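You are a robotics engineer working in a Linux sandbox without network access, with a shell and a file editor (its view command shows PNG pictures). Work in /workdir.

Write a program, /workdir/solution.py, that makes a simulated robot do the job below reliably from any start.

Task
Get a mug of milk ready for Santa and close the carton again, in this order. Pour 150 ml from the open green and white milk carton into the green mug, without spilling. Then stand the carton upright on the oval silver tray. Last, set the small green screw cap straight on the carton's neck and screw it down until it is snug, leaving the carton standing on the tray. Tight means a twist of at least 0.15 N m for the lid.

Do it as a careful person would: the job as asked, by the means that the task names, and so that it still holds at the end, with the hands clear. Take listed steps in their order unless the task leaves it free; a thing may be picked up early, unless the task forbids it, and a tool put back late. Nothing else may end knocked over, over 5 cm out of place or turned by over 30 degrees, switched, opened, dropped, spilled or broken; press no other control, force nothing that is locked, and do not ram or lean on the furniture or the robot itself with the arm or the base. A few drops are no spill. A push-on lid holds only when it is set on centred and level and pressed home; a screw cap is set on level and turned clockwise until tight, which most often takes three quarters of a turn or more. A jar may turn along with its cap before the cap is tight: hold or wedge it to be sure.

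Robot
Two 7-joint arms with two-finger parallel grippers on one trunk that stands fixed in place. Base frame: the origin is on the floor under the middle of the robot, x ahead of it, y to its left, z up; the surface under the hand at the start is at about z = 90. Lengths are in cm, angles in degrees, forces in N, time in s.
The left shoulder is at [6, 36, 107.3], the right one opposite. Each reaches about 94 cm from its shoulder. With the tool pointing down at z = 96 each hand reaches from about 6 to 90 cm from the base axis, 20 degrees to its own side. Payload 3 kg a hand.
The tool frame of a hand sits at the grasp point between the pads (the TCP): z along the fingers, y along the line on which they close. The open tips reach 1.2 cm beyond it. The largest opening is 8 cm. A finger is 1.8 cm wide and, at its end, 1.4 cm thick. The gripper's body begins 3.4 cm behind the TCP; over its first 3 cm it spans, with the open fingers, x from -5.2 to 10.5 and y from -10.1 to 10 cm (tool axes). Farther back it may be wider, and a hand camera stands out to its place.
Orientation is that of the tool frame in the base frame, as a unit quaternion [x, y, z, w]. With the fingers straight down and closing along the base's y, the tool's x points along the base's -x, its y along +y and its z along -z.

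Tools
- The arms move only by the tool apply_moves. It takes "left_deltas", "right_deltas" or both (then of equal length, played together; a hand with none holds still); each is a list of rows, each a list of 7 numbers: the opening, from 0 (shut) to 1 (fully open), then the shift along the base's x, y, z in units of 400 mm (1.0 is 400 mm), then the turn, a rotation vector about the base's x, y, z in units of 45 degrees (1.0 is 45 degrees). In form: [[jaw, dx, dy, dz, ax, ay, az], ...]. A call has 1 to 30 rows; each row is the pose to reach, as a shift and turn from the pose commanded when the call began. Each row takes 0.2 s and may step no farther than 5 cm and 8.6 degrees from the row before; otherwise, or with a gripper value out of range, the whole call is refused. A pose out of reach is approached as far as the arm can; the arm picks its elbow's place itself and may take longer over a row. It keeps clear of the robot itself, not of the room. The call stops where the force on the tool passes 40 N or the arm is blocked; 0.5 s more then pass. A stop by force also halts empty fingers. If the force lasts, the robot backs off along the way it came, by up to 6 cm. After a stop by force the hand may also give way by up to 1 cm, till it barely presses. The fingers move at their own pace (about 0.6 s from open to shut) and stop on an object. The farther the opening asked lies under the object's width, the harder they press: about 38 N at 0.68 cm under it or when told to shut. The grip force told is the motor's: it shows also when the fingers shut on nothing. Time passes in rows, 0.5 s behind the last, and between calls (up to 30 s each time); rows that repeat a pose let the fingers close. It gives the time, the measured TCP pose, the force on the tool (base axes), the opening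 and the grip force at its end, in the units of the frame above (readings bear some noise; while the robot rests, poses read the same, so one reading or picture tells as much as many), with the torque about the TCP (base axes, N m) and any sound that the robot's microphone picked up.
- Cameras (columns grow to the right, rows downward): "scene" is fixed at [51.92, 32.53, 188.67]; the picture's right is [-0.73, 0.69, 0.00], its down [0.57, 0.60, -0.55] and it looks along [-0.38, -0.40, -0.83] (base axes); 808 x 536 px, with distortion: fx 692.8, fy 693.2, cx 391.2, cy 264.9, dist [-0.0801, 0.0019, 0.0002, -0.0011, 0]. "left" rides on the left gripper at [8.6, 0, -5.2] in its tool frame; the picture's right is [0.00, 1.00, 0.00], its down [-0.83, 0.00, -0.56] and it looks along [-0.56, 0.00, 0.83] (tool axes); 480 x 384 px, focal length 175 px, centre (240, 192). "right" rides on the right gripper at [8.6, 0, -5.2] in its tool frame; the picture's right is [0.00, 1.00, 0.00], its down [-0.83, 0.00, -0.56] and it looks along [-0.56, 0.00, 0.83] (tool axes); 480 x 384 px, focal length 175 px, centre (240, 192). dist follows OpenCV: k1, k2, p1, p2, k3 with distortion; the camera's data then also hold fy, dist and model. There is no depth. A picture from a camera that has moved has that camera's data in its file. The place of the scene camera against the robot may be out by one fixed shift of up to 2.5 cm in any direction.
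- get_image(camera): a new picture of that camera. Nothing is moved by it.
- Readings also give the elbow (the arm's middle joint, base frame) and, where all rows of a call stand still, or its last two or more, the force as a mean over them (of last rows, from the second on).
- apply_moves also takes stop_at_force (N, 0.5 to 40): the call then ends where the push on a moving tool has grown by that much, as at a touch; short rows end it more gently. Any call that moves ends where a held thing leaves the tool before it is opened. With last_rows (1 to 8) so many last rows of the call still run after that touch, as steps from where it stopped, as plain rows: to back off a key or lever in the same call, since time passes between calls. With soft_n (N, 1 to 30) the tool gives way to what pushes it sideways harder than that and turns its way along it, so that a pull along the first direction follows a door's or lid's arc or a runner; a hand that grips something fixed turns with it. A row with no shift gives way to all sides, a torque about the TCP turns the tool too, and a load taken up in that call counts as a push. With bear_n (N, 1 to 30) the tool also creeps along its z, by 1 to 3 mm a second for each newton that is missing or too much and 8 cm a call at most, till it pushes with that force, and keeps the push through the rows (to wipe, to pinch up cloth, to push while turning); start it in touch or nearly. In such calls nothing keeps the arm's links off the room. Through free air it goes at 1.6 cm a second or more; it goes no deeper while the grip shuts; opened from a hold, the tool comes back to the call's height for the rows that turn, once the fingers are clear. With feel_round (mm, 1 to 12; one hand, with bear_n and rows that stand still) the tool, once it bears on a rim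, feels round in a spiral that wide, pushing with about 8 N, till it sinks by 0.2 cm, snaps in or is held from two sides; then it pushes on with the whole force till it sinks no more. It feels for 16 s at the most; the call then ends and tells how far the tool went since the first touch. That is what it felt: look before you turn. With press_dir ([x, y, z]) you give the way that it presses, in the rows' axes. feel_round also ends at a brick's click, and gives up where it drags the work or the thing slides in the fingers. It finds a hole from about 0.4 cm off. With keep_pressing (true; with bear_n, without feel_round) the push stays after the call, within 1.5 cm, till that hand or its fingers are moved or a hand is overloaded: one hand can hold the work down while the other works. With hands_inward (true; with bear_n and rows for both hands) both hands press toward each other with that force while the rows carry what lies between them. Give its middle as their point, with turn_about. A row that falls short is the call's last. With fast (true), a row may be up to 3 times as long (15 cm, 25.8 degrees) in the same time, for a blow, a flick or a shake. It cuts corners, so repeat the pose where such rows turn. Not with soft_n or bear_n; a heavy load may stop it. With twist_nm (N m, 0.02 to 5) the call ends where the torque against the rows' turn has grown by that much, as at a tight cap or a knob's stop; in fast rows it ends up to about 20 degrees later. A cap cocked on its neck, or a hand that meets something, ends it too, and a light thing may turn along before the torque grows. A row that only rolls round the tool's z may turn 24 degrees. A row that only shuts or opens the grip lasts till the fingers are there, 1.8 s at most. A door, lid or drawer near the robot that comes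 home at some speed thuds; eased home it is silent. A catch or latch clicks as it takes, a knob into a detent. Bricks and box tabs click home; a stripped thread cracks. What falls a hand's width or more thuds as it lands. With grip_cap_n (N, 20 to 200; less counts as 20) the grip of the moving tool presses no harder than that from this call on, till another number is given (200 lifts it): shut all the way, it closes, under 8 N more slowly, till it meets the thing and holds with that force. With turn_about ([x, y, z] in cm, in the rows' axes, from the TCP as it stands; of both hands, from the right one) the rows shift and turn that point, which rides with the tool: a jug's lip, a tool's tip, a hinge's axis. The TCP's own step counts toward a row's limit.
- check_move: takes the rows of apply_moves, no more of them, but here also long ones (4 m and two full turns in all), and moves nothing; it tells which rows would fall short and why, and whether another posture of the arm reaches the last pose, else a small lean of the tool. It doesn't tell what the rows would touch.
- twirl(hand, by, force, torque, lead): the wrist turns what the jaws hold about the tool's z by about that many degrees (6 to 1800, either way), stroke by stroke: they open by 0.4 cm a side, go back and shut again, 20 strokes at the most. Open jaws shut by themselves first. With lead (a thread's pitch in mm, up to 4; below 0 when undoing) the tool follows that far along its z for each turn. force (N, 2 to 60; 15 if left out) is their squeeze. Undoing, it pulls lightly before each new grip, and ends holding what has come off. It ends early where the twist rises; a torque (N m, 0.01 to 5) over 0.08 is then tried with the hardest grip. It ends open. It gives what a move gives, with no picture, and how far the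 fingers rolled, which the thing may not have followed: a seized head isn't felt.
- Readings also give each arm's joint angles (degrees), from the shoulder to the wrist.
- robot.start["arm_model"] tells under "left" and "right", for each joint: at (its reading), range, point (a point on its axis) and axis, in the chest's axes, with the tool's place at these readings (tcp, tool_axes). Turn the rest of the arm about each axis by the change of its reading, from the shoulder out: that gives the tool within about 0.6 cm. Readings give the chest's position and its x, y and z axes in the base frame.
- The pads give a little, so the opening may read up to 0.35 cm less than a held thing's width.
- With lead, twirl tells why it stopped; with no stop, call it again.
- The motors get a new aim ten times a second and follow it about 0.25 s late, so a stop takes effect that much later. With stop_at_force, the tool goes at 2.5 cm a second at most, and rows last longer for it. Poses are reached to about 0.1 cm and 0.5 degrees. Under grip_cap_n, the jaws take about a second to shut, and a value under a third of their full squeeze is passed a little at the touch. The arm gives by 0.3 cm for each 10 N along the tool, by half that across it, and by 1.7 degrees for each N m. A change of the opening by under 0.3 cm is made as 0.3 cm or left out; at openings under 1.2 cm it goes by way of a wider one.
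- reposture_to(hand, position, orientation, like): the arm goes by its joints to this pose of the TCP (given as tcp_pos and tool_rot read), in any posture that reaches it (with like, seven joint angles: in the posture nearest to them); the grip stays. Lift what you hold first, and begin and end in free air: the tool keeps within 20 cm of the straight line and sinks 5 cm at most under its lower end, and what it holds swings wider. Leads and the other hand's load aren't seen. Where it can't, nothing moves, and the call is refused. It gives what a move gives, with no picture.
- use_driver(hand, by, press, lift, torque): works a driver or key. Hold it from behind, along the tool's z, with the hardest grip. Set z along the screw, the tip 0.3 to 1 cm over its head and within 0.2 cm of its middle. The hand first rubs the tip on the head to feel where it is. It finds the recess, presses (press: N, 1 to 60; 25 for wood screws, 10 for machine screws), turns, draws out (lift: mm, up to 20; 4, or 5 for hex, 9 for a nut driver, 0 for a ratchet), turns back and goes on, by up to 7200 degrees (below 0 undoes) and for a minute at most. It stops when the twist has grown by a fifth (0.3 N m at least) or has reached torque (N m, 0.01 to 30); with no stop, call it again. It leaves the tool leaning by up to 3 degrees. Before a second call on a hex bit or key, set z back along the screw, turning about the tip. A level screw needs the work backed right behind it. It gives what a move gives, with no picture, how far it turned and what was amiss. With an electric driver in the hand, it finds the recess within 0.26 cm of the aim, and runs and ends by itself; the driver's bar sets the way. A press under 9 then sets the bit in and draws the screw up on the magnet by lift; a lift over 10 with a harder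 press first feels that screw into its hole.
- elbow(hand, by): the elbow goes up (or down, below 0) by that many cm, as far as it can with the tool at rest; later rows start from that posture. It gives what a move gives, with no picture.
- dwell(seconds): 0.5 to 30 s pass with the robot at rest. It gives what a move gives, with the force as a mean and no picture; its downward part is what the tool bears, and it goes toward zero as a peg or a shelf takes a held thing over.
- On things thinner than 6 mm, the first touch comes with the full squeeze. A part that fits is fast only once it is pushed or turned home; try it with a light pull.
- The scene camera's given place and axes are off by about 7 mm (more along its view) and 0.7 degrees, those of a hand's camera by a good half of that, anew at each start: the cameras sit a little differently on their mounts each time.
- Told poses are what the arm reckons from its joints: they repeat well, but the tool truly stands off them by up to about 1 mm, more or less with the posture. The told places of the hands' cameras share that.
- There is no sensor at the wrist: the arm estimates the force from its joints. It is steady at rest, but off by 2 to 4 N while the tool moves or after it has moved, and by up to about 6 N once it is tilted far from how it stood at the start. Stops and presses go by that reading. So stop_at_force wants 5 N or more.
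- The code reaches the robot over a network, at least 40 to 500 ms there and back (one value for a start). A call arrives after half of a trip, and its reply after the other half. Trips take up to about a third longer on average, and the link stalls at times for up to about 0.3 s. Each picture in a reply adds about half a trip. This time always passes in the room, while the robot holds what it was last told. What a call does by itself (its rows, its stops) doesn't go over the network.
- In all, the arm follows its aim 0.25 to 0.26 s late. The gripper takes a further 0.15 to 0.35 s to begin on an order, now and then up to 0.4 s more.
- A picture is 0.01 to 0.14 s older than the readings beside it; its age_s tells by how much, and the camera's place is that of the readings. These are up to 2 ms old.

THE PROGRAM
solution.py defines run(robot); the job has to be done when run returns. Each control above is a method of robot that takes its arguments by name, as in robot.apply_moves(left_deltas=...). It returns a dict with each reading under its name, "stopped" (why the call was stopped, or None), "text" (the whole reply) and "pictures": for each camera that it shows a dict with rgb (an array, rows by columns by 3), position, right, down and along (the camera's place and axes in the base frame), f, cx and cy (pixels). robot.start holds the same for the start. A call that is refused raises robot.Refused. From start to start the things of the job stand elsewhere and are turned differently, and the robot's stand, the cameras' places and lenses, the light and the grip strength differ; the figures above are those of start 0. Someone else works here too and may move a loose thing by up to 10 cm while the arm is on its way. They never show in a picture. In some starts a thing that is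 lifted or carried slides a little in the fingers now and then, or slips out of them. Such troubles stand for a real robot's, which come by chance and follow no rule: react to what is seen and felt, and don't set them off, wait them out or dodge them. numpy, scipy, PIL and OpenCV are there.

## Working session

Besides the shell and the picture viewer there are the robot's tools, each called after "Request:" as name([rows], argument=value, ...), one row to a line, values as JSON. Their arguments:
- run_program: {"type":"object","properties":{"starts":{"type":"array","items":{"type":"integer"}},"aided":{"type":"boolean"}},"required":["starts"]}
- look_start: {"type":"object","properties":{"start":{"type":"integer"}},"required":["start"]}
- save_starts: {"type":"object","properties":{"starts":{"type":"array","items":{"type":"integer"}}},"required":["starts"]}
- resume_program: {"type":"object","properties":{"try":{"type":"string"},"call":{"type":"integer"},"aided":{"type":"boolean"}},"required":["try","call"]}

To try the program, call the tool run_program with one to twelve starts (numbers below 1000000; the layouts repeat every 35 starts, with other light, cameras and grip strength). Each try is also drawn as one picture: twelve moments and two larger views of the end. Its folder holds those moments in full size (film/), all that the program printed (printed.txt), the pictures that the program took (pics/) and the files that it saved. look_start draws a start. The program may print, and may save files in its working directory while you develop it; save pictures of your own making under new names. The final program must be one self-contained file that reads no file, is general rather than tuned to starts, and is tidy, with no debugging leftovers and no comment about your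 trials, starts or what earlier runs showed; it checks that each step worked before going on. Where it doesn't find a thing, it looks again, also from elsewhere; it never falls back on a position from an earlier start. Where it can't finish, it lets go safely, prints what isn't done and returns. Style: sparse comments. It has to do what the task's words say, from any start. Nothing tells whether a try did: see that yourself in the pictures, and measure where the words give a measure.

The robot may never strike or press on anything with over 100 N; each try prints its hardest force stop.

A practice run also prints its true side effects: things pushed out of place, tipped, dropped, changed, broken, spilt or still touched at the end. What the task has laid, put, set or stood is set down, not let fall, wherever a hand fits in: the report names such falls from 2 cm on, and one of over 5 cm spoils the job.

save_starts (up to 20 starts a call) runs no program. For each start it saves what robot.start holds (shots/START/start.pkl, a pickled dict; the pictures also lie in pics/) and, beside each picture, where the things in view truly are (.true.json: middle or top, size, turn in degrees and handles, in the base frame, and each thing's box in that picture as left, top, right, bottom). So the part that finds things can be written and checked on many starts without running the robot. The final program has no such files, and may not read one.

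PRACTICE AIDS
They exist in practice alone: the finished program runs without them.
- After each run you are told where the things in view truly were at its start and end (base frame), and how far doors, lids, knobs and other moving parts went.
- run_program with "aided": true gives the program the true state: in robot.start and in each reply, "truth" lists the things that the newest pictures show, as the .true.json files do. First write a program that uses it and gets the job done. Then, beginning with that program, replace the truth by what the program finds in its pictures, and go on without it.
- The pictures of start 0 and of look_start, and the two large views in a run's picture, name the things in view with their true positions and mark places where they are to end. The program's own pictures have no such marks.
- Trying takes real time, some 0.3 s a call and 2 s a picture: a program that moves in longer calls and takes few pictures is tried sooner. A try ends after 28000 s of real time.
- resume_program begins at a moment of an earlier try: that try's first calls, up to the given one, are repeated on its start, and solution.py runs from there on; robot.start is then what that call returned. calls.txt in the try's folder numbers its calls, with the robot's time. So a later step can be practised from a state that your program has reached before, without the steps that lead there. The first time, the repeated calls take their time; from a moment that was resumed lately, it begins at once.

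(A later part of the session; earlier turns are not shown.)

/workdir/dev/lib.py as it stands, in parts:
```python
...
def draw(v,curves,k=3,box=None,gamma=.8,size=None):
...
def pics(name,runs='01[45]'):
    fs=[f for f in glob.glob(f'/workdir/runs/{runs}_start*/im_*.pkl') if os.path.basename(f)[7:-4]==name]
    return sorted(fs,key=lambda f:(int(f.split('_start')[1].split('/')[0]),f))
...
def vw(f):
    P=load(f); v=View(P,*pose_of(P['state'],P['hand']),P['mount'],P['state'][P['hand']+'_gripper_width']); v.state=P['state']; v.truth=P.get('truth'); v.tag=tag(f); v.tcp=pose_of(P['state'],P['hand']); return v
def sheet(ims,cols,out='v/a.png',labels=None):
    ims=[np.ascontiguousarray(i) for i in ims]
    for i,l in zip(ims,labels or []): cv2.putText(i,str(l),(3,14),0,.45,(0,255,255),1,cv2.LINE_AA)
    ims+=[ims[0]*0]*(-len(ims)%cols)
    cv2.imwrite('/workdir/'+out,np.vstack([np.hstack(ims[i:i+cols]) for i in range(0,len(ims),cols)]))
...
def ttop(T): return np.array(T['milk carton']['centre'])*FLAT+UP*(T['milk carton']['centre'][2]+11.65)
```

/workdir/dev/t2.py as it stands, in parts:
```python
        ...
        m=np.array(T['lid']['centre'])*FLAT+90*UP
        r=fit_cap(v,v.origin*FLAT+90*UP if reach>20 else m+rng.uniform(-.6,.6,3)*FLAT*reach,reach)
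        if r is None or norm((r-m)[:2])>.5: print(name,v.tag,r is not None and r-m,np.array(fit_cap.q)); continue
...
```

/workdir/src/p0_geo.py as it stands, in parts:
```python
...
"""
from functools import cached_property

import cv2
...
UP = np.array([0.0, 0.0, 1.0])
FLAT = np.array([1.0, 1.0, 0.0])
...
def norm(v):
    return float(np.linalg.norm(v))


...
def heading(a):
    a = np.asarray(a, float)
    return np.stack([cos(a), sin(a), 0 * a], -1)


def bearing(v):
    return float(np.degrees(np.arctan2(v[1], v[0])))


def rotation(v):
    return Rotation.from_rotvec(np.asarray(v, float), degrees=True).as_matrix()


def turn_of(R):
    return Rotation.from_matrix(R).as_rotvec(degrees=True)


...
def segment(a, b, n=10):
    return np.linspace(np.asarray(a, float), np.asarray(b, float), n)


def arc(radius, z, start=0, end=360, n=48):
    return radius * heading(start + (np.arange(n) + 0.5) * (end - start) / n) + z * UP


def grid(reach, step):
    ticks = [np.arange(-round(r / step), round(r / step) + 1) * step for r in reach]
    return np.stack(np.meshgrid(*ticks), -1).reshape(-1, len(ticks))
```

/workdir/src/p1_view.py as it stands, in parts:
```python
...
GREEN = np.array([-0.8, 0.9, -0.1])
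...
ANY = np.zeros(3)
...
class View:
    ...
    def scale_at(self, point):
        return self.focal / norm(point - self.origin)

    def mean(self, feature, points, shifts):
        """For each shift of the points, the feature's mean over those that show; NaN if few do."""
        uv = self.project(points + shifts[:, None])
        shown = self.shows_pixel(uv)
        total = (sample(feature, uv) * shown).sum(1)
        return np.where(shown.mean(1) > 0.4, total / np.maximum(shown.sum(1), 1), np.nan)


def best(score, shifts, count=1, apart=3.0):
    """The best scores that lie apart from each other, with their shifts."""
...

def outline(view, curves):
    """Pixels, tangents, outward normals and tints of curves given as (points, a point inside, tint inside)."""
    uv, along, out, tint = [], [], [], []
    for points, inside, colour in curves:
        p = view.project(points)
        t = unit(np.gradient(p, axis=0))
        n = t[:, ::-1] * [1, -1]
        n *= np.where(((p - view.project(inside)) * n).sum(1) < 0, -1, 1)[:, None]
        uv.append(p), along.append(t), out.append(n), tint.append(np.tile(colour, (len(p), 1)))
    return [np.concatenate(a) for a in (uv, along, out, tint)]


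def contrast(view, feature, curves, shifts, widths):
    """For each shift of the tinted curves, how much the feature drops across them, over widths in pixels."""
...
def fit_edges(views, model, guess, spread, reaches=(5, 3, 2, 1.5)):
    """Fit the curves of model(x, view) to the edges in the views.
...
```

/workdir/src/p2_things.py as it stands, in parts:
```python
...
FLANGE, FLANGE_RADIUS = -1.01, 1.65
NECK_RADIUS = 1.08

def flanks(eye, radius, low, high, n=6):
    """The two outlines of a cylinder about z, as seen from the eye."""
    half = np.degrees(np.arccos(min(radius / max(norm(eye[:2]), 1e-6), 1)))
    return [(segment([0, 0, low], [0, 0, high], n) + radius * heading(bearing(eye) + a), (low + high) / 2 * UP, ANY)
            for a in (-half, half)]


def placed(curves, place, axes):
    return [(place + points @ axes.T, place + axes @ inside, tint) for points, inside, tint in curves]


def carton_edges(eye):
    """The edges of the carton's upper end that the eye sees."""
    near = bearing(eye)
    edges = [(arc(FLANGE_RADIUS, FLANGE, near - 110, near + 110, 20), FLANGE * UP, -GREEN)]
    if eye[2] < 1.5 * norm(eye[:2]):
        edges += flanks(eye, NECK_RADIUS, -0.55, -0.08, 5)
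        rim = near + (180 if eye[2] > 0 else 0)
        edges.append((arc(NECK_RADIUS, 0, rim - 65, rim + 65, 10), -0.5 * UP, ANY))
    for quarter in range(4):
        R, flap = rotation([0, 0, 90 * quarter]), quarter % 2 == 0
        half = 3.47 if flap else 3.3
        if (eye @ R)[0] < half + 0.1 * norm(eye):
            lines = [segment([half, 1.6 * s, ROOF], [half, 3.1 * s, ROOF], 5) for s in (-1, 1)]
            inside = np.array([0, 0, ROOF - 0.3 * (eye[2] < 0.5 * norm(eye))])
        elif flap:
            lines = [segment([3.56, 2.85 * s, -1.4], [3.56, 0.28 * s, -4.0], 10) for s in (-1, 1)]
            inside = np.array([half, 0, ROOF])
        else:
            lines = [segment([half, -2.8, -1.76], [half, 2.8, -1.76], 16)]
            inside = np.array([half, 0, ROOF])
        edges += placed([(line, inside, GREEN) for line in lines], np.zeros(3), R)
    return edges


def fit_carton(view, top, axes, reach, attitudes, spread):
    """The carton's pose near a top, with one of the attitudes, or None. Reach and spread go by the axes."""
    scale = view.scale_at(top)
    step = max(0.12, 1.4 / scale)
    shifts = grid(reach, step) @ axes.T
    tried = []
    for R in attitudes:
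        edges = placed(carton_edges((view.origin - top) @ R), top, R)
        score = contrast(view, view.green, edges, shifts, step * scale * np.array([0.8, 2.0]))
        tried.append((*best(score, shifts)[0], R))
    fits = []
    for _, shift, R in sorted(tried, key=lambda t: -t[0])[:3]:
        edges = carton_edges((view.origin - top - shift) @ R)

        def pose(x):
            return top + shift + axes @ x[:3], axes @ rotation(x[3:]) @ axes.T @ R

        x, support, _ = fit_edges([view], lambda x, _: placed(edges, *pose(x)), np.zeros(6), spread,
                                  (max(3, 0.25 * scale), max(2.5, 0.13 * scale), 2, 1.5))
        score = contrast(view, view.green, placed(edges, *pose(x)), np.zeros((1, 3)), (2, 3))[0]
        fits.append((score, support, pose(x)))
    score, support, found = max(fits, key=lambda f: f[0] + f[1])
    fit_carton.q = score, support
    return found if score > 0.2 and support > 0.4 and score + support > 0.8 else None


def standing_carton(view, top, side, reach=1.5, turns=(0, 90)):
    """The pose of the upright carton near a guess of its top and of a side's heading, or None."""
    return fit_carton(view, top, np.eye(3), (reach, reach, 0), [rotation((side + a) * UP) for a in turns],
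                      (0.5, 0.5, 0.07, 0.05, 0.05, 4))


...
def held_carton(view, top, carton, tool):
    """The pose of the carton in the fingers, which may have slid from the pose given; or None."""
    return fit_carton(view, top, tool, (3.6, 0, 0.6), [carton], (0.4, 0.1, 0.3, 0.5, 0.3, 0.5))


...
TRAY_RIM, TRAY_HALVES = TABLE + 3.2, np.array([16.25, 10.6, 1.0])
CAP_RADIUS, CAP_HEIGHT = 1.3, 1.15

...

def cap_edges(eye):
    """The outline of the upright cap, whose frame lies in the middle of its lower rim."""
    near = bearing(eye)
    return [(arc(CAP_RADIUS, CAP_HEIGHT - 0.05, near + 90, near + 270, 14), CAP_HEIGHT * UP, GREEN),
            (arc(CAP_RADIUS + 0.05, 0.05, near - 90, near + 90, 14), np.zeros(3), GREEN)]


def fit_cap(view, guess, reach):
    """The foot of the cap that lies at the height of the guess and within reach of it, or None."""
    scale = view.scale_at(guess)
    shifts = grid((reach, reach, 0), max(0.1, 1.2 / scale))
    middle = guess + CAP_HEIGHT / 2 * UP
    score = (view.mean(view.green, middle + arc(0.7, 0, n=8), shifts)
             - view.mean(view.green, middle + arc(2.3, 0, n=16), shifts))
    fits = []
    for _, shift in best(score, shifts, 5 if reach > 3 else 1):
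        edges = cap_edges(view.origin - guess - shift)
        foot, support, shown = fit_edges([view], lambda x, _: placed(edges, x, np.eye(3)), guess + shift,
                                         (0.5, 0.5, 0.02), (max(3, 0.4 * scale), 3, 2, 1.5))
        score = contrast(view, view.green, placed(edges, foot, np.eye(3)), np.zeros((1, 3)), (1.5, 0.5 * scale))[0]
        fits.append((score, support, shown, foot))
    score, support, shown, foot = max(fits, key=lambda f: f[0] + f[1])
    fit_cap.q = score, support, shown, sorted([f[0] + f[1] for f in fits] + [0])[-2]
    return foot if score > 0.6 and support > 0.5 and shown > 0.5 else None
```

View /workdir/v/a.png

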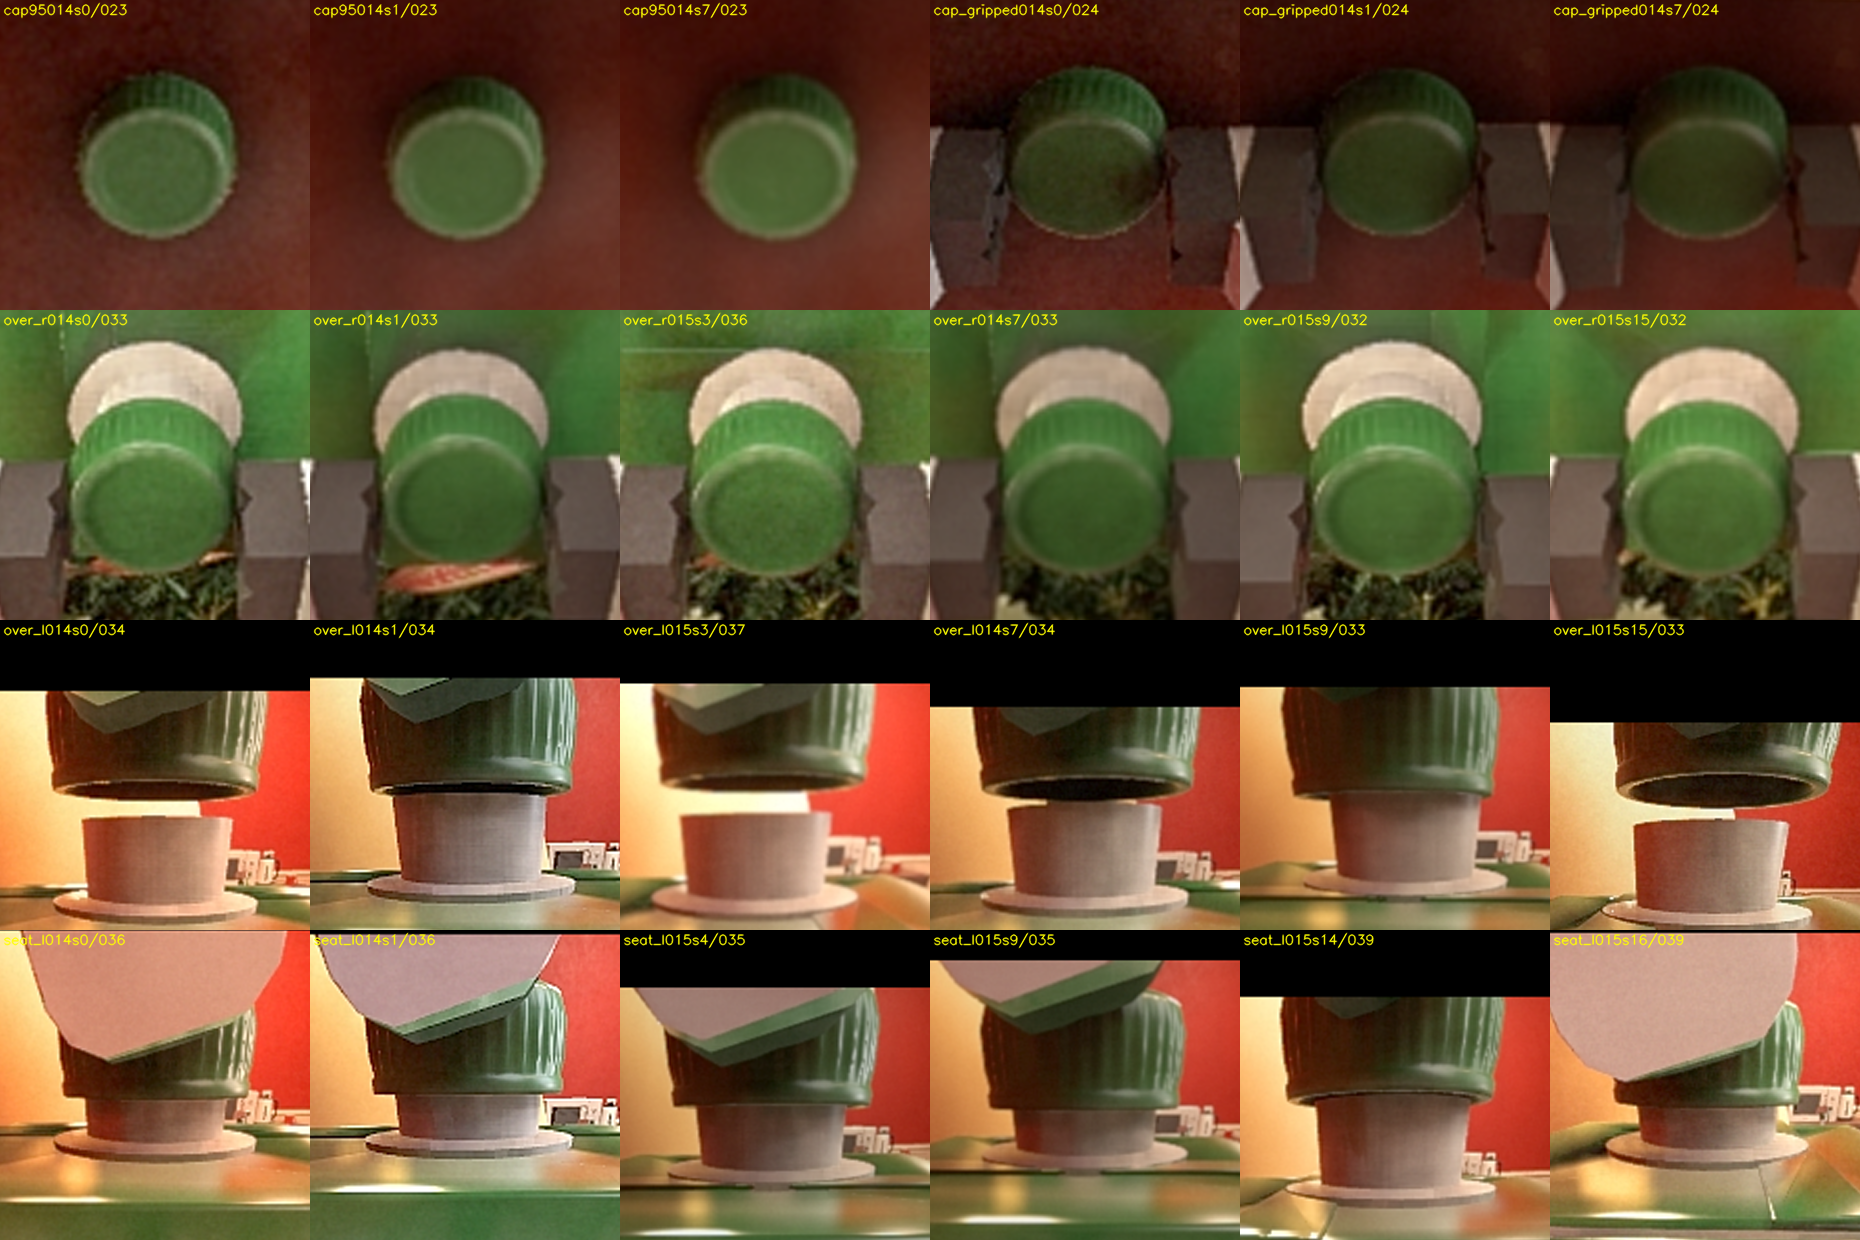

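```bash
cd /workdir; cat >> src/p1_view.py <<'E'


Fit = namedtuple("Fit", "place axes contrast support")


def fit_green(view, edges_for, place, attitudes, axes, reach, spread):
    """Fit the edges of a green thing near a place, in one of the attitudes. Reach and spread go by the axes."""
    scale = view.scale_at(place)
    step = max(0.1, 1.4 / scale)
    shifts = grid(reach, step) @ axes.T
    tried, fits = [], []
    for R in attitudes:
        edges = placed(edges_for((view.origin - place) @ R), place, R)
        tried.append((*best(contrast(view, view.green, edges, shifts, (0.8 * step * scale, 2 * step * scale)),
                            shifts)[0], R))
    for _, shift, R in sorted(tried, key=lambda t: -t[0])[:3]:
        edges = edges_for((view.origin - place - shift) @ R)

        def pose(x):
            return place + shift + axes @ x[:3], axes @ rotation(x[3:]) @ axes.T @ R

        x, support, _ = fit_edges([view], lambda x, _: placed(edges, *pose(x)), np.zeros(6), spread,
                                  (max(3, 0.2 * scale), max(2.5, 0.12 * scale), 2, 1.5))
        sharp = contrast(view, view.green, placed(edges, *pose(x)), np.zeros((1, 3)), (2, 3))[0]
        fits.append(Fit(*pose(x), sharp, support))
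    return max(fits, key=lambda fit: fit.contrast + fit.support)
E
python3 - <<'E'
s=open('/workdir/src/p0_geo.py').read()
s=s.replace("from functools import cached_property\n","from collections import namedtuple\nfrom functools import cached_property\n")
open('/workdir/src/p0_geo.py','w').write(s)
s=open('/workdir/src/p2_things.py').read()
a=s.index("def flanks("); b=s.index("def carton_edges")
helpers=s[a:b].replace("radius, low, high, n=6):","radius, low, high, n, tint=ANY):").replace('''    return [(segment([0, 0, low], [0, 0, high], n) + radius * heading(bearing(eye) + a), (low + high) / 2 * UP, ANY)
            for a in (-half, half)]''','''    line = segment(low * UP, high * UP, n)
    return [(line + radius * heading(bearing(eye) + a), line.mean(0), tint) for a in (-half, half)]''')
s=s[:a]+s[b:]
v=open('/workdir/src/p1_view.py').read()
v=v.replace("def outline(",helpers+"def outline(")
open('/workdir/src/p1_view.py','w').write(v)
a=s.index("def carton_edges"); b=s.index("    for quarter in range(4)")
s=s[:a]+'''def neck_edges(eye):
    near = bearing(eye)
    edges = [(arc(FLANGE_RADIUS, FLANGE, near - 100, near + 100, 20), FLANGE * UP, -GREEN)]
    if eye[2] < 1.5 * norm(eye[:2]):
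        edges += flanks(eye, NECK_RADIUS, -0.55, -0.08, 5)
        rim = near + (180 if eye[2] > 0 else 0)
        edges.append((arc(NECK_RADIUS, 0, rim - 65, rim + 65, 10), -0.5 * UP, ANY))
    return edges


def carton_edges(eye):
    """The edges of the carton's upper end that the eye sees."""
    edges = neck_edges(eye)
'''+s[b:]
a=s.index("def fit_carton"); b=s.index("def standing_carton")
s=s[:a]+'''def fit_carton(view, *search):
    fit = fit_green(view, carton_edges, *search)
    fit_carton.q = fit.contrast, fit.support
    return fit if fit.contrast > 0.2 and fit.support > 0.35 and fit.contrast + fit.support > 0.75 else None


'''+s[b:]
s=s.replace('''    return fit_carton(view, top, np.eye(3), (reach, reach, 0), [rotation((side + a) * UP) for a in turns],
                      (0.5, 0.5, 0.07, 0.05, 0.05, 4))''','''    return fit_carton(view, top, [rotation((side + a) * UP) for a in turns], np.eye(3), (reach, reach, 0),
                      (0.5, 0.5, 0.07, 0.05, 0.05, 4))''').replace("fit_carton(view, top, tool, (3.6, 0, 0.6), [carton], (","fit_carton(view, top, [carton], tool, (3.6, 0, 0.6), (")
a=s.index("def cap_edges")
s=s[:a]+'''def cap_outline(eye):
    """The cap as seen from above. Its frame lies in the middle of its lower rim."""
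    near = bearing(eye)
    return [(arc(1.2, CAP_HEIGHT - 0.05, near + 100, near + 260, 14), CAP_HEIGHT * UP, GREEN),
            (arc(CAP_RADIUS, 0.05, near - 80, near + 80, 14), np.zeros(3), GREEN)]


def cap_skirt(eye):
    """The lower part of the cap as seen from its side."""
    rim = bearing(eye) + (0 if eye[2] > 0 else 180)
    return ([(arc(CAP_RADIUS - 0.04, 0, rim - 62, rim + 62, 16), 0.5 * UP, GREEN)]
            + flanks(eye, CAP_RADIUS, 0.06, 0.16, 3, GREEN) + flanks(eye, CAP_RADIUS - 0.03, 0.3, 0.55, 5, GREEN))


def lying_cap(view, guess, reach):
    """The foot of the cap that lies at the height of the guess and within reach of it, or None."""
    shifts = grid((reach, reach, 0), max(0.1, 1.2 / view.scale_at(guess)))
    rings = [view.mean(view.green, guess + arc(radius, CAP_HEIGHT / 2, n=12), shifts) for radius in (0.7, 2.3)]
    fits = [fit_green(view, cap_outline, guess + shift, [np.eye(3)], np.eye(3), (0.6, 0.6, 0), [0.5] * 2 + [0.02] * 4)
            for score, shift in best(rings[0] - rings[1], shifts, 4) if score > 0.6]
    fit = max(fits, key=lambda f: f.contrast + f.support, default=None)
    lying_cap.q = (fit.contrast, fit.support, len(fits), sorted([f.contrast + f.support for f in fits] + [0])[-2]) if fit else None
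    return fit.place if fit and fit.contrast > 0.7 and fit.support > 0.55 else None


def sight_axes(view, point):
    """Axes with x along the level line of sight to the point and z up."""
    return rotation(bearing(point - view.origin) * UP)


def cap_from_side(view, top):
    """The cap's offset from the neck's mouth, sideways and up, and its roll, in the view's axes; or None."""
    axes = sight_axes(view, top)
    cap = fit_green(view, cap_skirt, top + 0.1 * UP, [np.eye(3)], axes, (0, 0.7, 1.0), (0.2, 0.3, 0.3, 4, 0.3, 0.01))
    bare = min((cap.place - top)[2] - 0.1, -0.08)

    def neck_below(eye):
        return neck_edges(eye)[:1] + flanks(eye, NECK_RADIUS, min(-0.55, bare - 0.15), bare, 6)

    neck = fit_green(view, neck_below, top, [np.eye(3)], axes, (0, 0, 0), (0.2, 0.2, 0.02, 0.01, 0.01, 0.01))
    cap_from_side.q = cap.contrast, cap.support, neck.support
    cap_from_side.fits = cap, neck, neck_below
    if cap.contrast < 0.3 or cap.support < 0.4 or neck.support < 0.3:
        return None
    offset = (cap.place - neck.place) @ sight_axes(view, neck.place)
    return offset[1], (cap.place - top)[2], turn_of(cap.axes) @ axes[:, 0]


def cap_from_above(view, top, foot):
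    """The cap's sideways offset from the neck, in the view's axes; or None."""
    axes, spread = sight_axes(view, top), (0.4, 0.3, 0.1, 0.01, 0.01, 0.01)
    neck = fit_green(view, lambda eye: neck_edges(eye)[:1], top, [np.eye(3)], axes, (0.6, 0.6, 0), spread)
    cap = fit_green(view, lambda eye: cap_outline(eye)[1:], foot, [np.eye(3)], axes, (0.6, 0.2, 0), spread)
    cap_from_above.q = neck.contrast, neck.support, cap.contrast, cap.support
    cap_from_above.fits = cap, neck
    if min(neck.support, cap.support) < 0.5:
        return None
    return (cap.place - neck.place) @ sight_axes(view, neck.place)[:, 1]
'''
s=s.replace("CAP_RADIUS, CAP_HEIGHT = 1.3, 1.15","CAP_RADIUS, CAP_HEIGHT = 1.35, 1.15")
open('/workdir/src/p2_things.py','w').write(s)
E
sed -i 's/r=fit_cap(/r=lying_cap(/; s/fit_cap.q/lying_cap.q/g' dev/t2.py; python3 dev/t2.py | tail -5| cut -c1-200; python3 dev/t.py near6 gripped | cut -c1-200
cat > dev/t3.py <<'E'
from lib import *
ims=[];lab=[]; np.set_printoptions(precision=2)
for fl in pics('over_l')+pics('seat_l'):
    n=int(os.path.basename(fl)[3:6]); fr=glob.glob(os.path.dirname(fl)+f'/im_{n-1:03d}_*')[0]
    l,r=vw(fl),vw(fr); T=l.truth; top=ttop(T)*FLAT+115.16*UP; p,R=l.tcp
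    c=fit_carton(l,top,[rotation(T['milk carton']['yaw']*UP)],R,(.5,0,.5),(.4,.1,.3,.5,.3,.5))
    if c is None: print('no carton',l.tag,fit_carton.q); continue
    s=cap_from_side(l,c.place); foot=np.array(T['lid']['centre'])-.57*UP
    a=cap_from_above(r,c.place,c.place+UP*(s[1] if s else .3))
    if '2' in sys.argv or s is None or (a is None and 'over' in fl) or n%2==1 or 'seat' in fl: print(l.tag,fl[-10:-4],'side',s and np.array(s),np.array(cap_from_side.q),'above',a and round(a,2),np.array(cap_from_above.q),'truth',(foot-top)@sight_axes(l,top))
    if len(ims)<24 and n%3==0:
        cap,neck,nb=cap_from_side.fits
        ims.append(draw(l,placed(cap_skirt((l.origin-cap.place)@cap.axes),*cap[:2])+placed(nb(l.origin-neck.place),*neck[:2]),size=310)); lab.append(l.tag)
        cap,neck=cap_from_above.fits
        ims.append(draw(r,placed(cap_outline(r.origin-cap.place),*cap[:2])+placed(neck_edges(r.origin-neck.place)[:1],*neck[:2]),size=310)); lab.append(r.tag)
sheet(ims,6,labels=lab)
E
python3 dev/t3.py | cut -c1-150
```

```text
tray 16 mean [ 0.03  0.06 -0.    0.96  1.    3.94  1.44] max [0.24 0.27 0.   0.96 1.   4.   1.68] min q [0.96 1.   3.   1.  ] 0.06
cap_survey 13 mean [-0.02 -0.04 -0.    0.96  1.    3.92  1.25] max [0.27 0.16 0.   0.96 1.   4.   1.54] min q [0.96 1.   3.   1.01] 0.08
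cap124 13 mean [-0.04  0.17 -0.    0.96  1.    1.08  0.06] max [0.11 0.26 0.   0.96 1.   2.   0.84] min q [0.96 1.   1.   0.  ] 0.02
cap104 13 mean [-0.05  0.08  0.    0.96  0.97  1.    0.  ] max [0.1  0.2  0.   0.96 1.   1.   0.  ] min q [0.95 0.82 1.   0.  ] 0.01
cap95 13 mean [-0.03  0.04  0.    0.84  0.92  1.    0.  ] max [0.05 0.1  0.   0.92 1.   1.   0.  ] min q [0.76 0.86 1.   0.  ] 0.01
near6 015s9/027 none (np.float64(0.3528415799479593), np.float64(0.36046511627906974))
near6 27 mean [ 0.03 -0.01 -0.03  0.01  0.65  0.75] sd [0.07 0.08 0.04 0.58] max [0.16 0.25 0.09 1.24] min q [0.26 0.56] 0.04
gripped 28 mean [ 0.09  0.   -0.07 -0.03  0.63  0.65] sd [0.05 0.07 0.07 0.17] max [0.25 0.18 0.25 0.36] min q [0.44 0.47] 0.03
014s0/032 over_l side None [0.21 0.38 0.69] above 0.04 [0.96 1.   0.76 1.  ] truth [0.   0.   0.87]
014s0/034 over_l side None [0.17 0.12 0.81] above 0.04 [0.96 1.   0.87 1.  ] truth [0.   0.   0.37]
014s1/032 over_l side None [0.37 0.25 0.69] above 0.02 [0.96 1.   0.8  1.  ] truth [0.   0.   0.67]
014s1/034 over_l side None [0.36 0.22 0.75] above 0.02 [0.96 1.   0.96 1.  ] truth [0.   0.   0.17]
no carton 015s3/035 (np.float64(0.36621635271502395), np.float64(0.29545454545454547))
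no carton 015s3/037 (np.float64(0.3655466592737607), np.float64(0.23863636363636365))
015s4/031 over_l side None [-0.19  0.14  0.56] above 0.07 [0.96 1.   0.79 1.  ] truth [-0.1  -0.02  0.77]
015s4/033 over_l side None [0.3  0.14 0.56] above 0.07 [0.96 1.   0.88 1.  ] truth [-0.1  -0.02  0.27]
014s7/032 over_l side None [0.06 0.   0.62] above 0.04 [0.96 1.   0.76 1.  ] truth [0.   0.   0.77]
014s7/034 over_l side None [0.3  0.22 0.81] above 0.04 [0.96 1.   0.95 1.  ] truth [0.   0.   0.27]
015s8/031 over_l side None [0.12 0.52 0.59] above 0.04 [0.96 1.   0.7  1.  ] truth [0.   0.   0.87]
015s8/033 over_l side None [0.31 0.22 0.47] above -0.0 [0.96 1.   0.92 1.  ] truth [0.08 0.12 0.37]
015s9/031 over_l side None [0.26 0.08 0.59] above 0.03 [0.96 1.   0.81 0.93] truth [-0.01  0.1   0.37]
015s9/033 over_l side None [0.37 0.34 0.56] above 0.02 [0.96 1.   0.89 0.93] truth [-0.01  0.1   0.07]
no carton 015s11/031 (np.float64(0.3743205622836415), np.float64(0.2777777777777778))
015s11/033 over_l side None [0.27 0.3  0.66] above 0.07 [0.96 1.   0.87 1.  ] truth [0.   0.   0.57]
015s12/031 over_l side None [0.15 0.38 0.56] above 0.03 [0.96 1.   0.77 1.  ] truth [0.   0.   0.87]
015s12/033 over_l side None [0.24 0.09 0.56] above 0.04 [0.96 1.   0.9  1.  ] truth [0.   0.   0.37]
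no carton 015s14/035 (np.float64(0.34780888075807265), np.float64(0.3111111111111111))
no carton 015s14/037 (np.float64(0.37142167648832713), np.float64(0.36666666666666664))
no carton 015s15/031 (np.float64(0.35548518022851033), np.float64(0.25287356321839083))
no carton 015s15/033 (np.float64(0.3251770849010962), np.float64(0.2413793103448276))
015s16/035 over_l side [-0.26  0.04  0.35] [0.31 0.41 0.56] above 0.11 [0.96 1.   0.77 1.  ] truth [-0.1  -0.01  0.77]
015s16/037 over_l side None [0.26 0.44 0.47] above 0.0 [0.95 1.   0.83 1.  ] truth [0.   0.   0.37]
014s0/036 seat_l side None [0.23 0.19 0.59] above 0.0 [0.96 1.   0.96 0.91] truth [ 0.    0.   -0.43]
014s1/036 seat_l side [ 0.01 -0.43  0.55] [0.49 0.62 0.69] above -0.0 [0.96 1.   0.96 1.  ] truth [ 0.    0.   -0.43]
no carton 015s3/039 (np.float64(0.32537997258560997), np.float64(0.4090909090909091))
015s4/035 seat_l side None [0.34 0.28 0.53] above 0.02 [0.96 1.   0.96 0.91] truth [ 0.02 -0.1  -0.13]
014s7/036 seat_l side [-0.   -0.44 -0.6 ] [0.36 0.72 0.72] above -0.0 [0.96 1.   0.96 1.  ] truth [ 0.    0.   -0.43]
015s8/035 seat_l side [ 0.   -0.45 -0.75] [0.44 0.62 0.44] above 0.01 [0.96 1.   0.96 1.  ] truth [ 0.    0.   -0.33]
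015s9/035 seat_l side None [0.44 0.09 0.41] above -0.01 [0.96 1.   0.91 0.71] truth [ 0.    0.   -0.33]
no carton 015s11/035 (np.float64(0.34585957930290273), np.float64(0.4))
015s12/035 seat_l side [-0.   -0.41 -0.32] [0.41 0.66 0.53] above 0.0 [0.96 1.   0.96 1.  ] truth [ 0.    0.   -0.33]
015s14/039 seat_l side None [0.3  0.28 0.44] above 0.11 [0.95 0.75 0.89 1.  ] truth [0.   0.   0.07]
no carton 015s15/035 (np.float64(0.28929072273347306), np.float64(0.3448275862068966))
015s16/039 seat_l side [-0.05 -0.46 -1.  ] [0.42 0.69 0.5 ] above 0.0 [0.92 0.89 0.96 1.  ] truth [ 0.    0.   -0.33]
```

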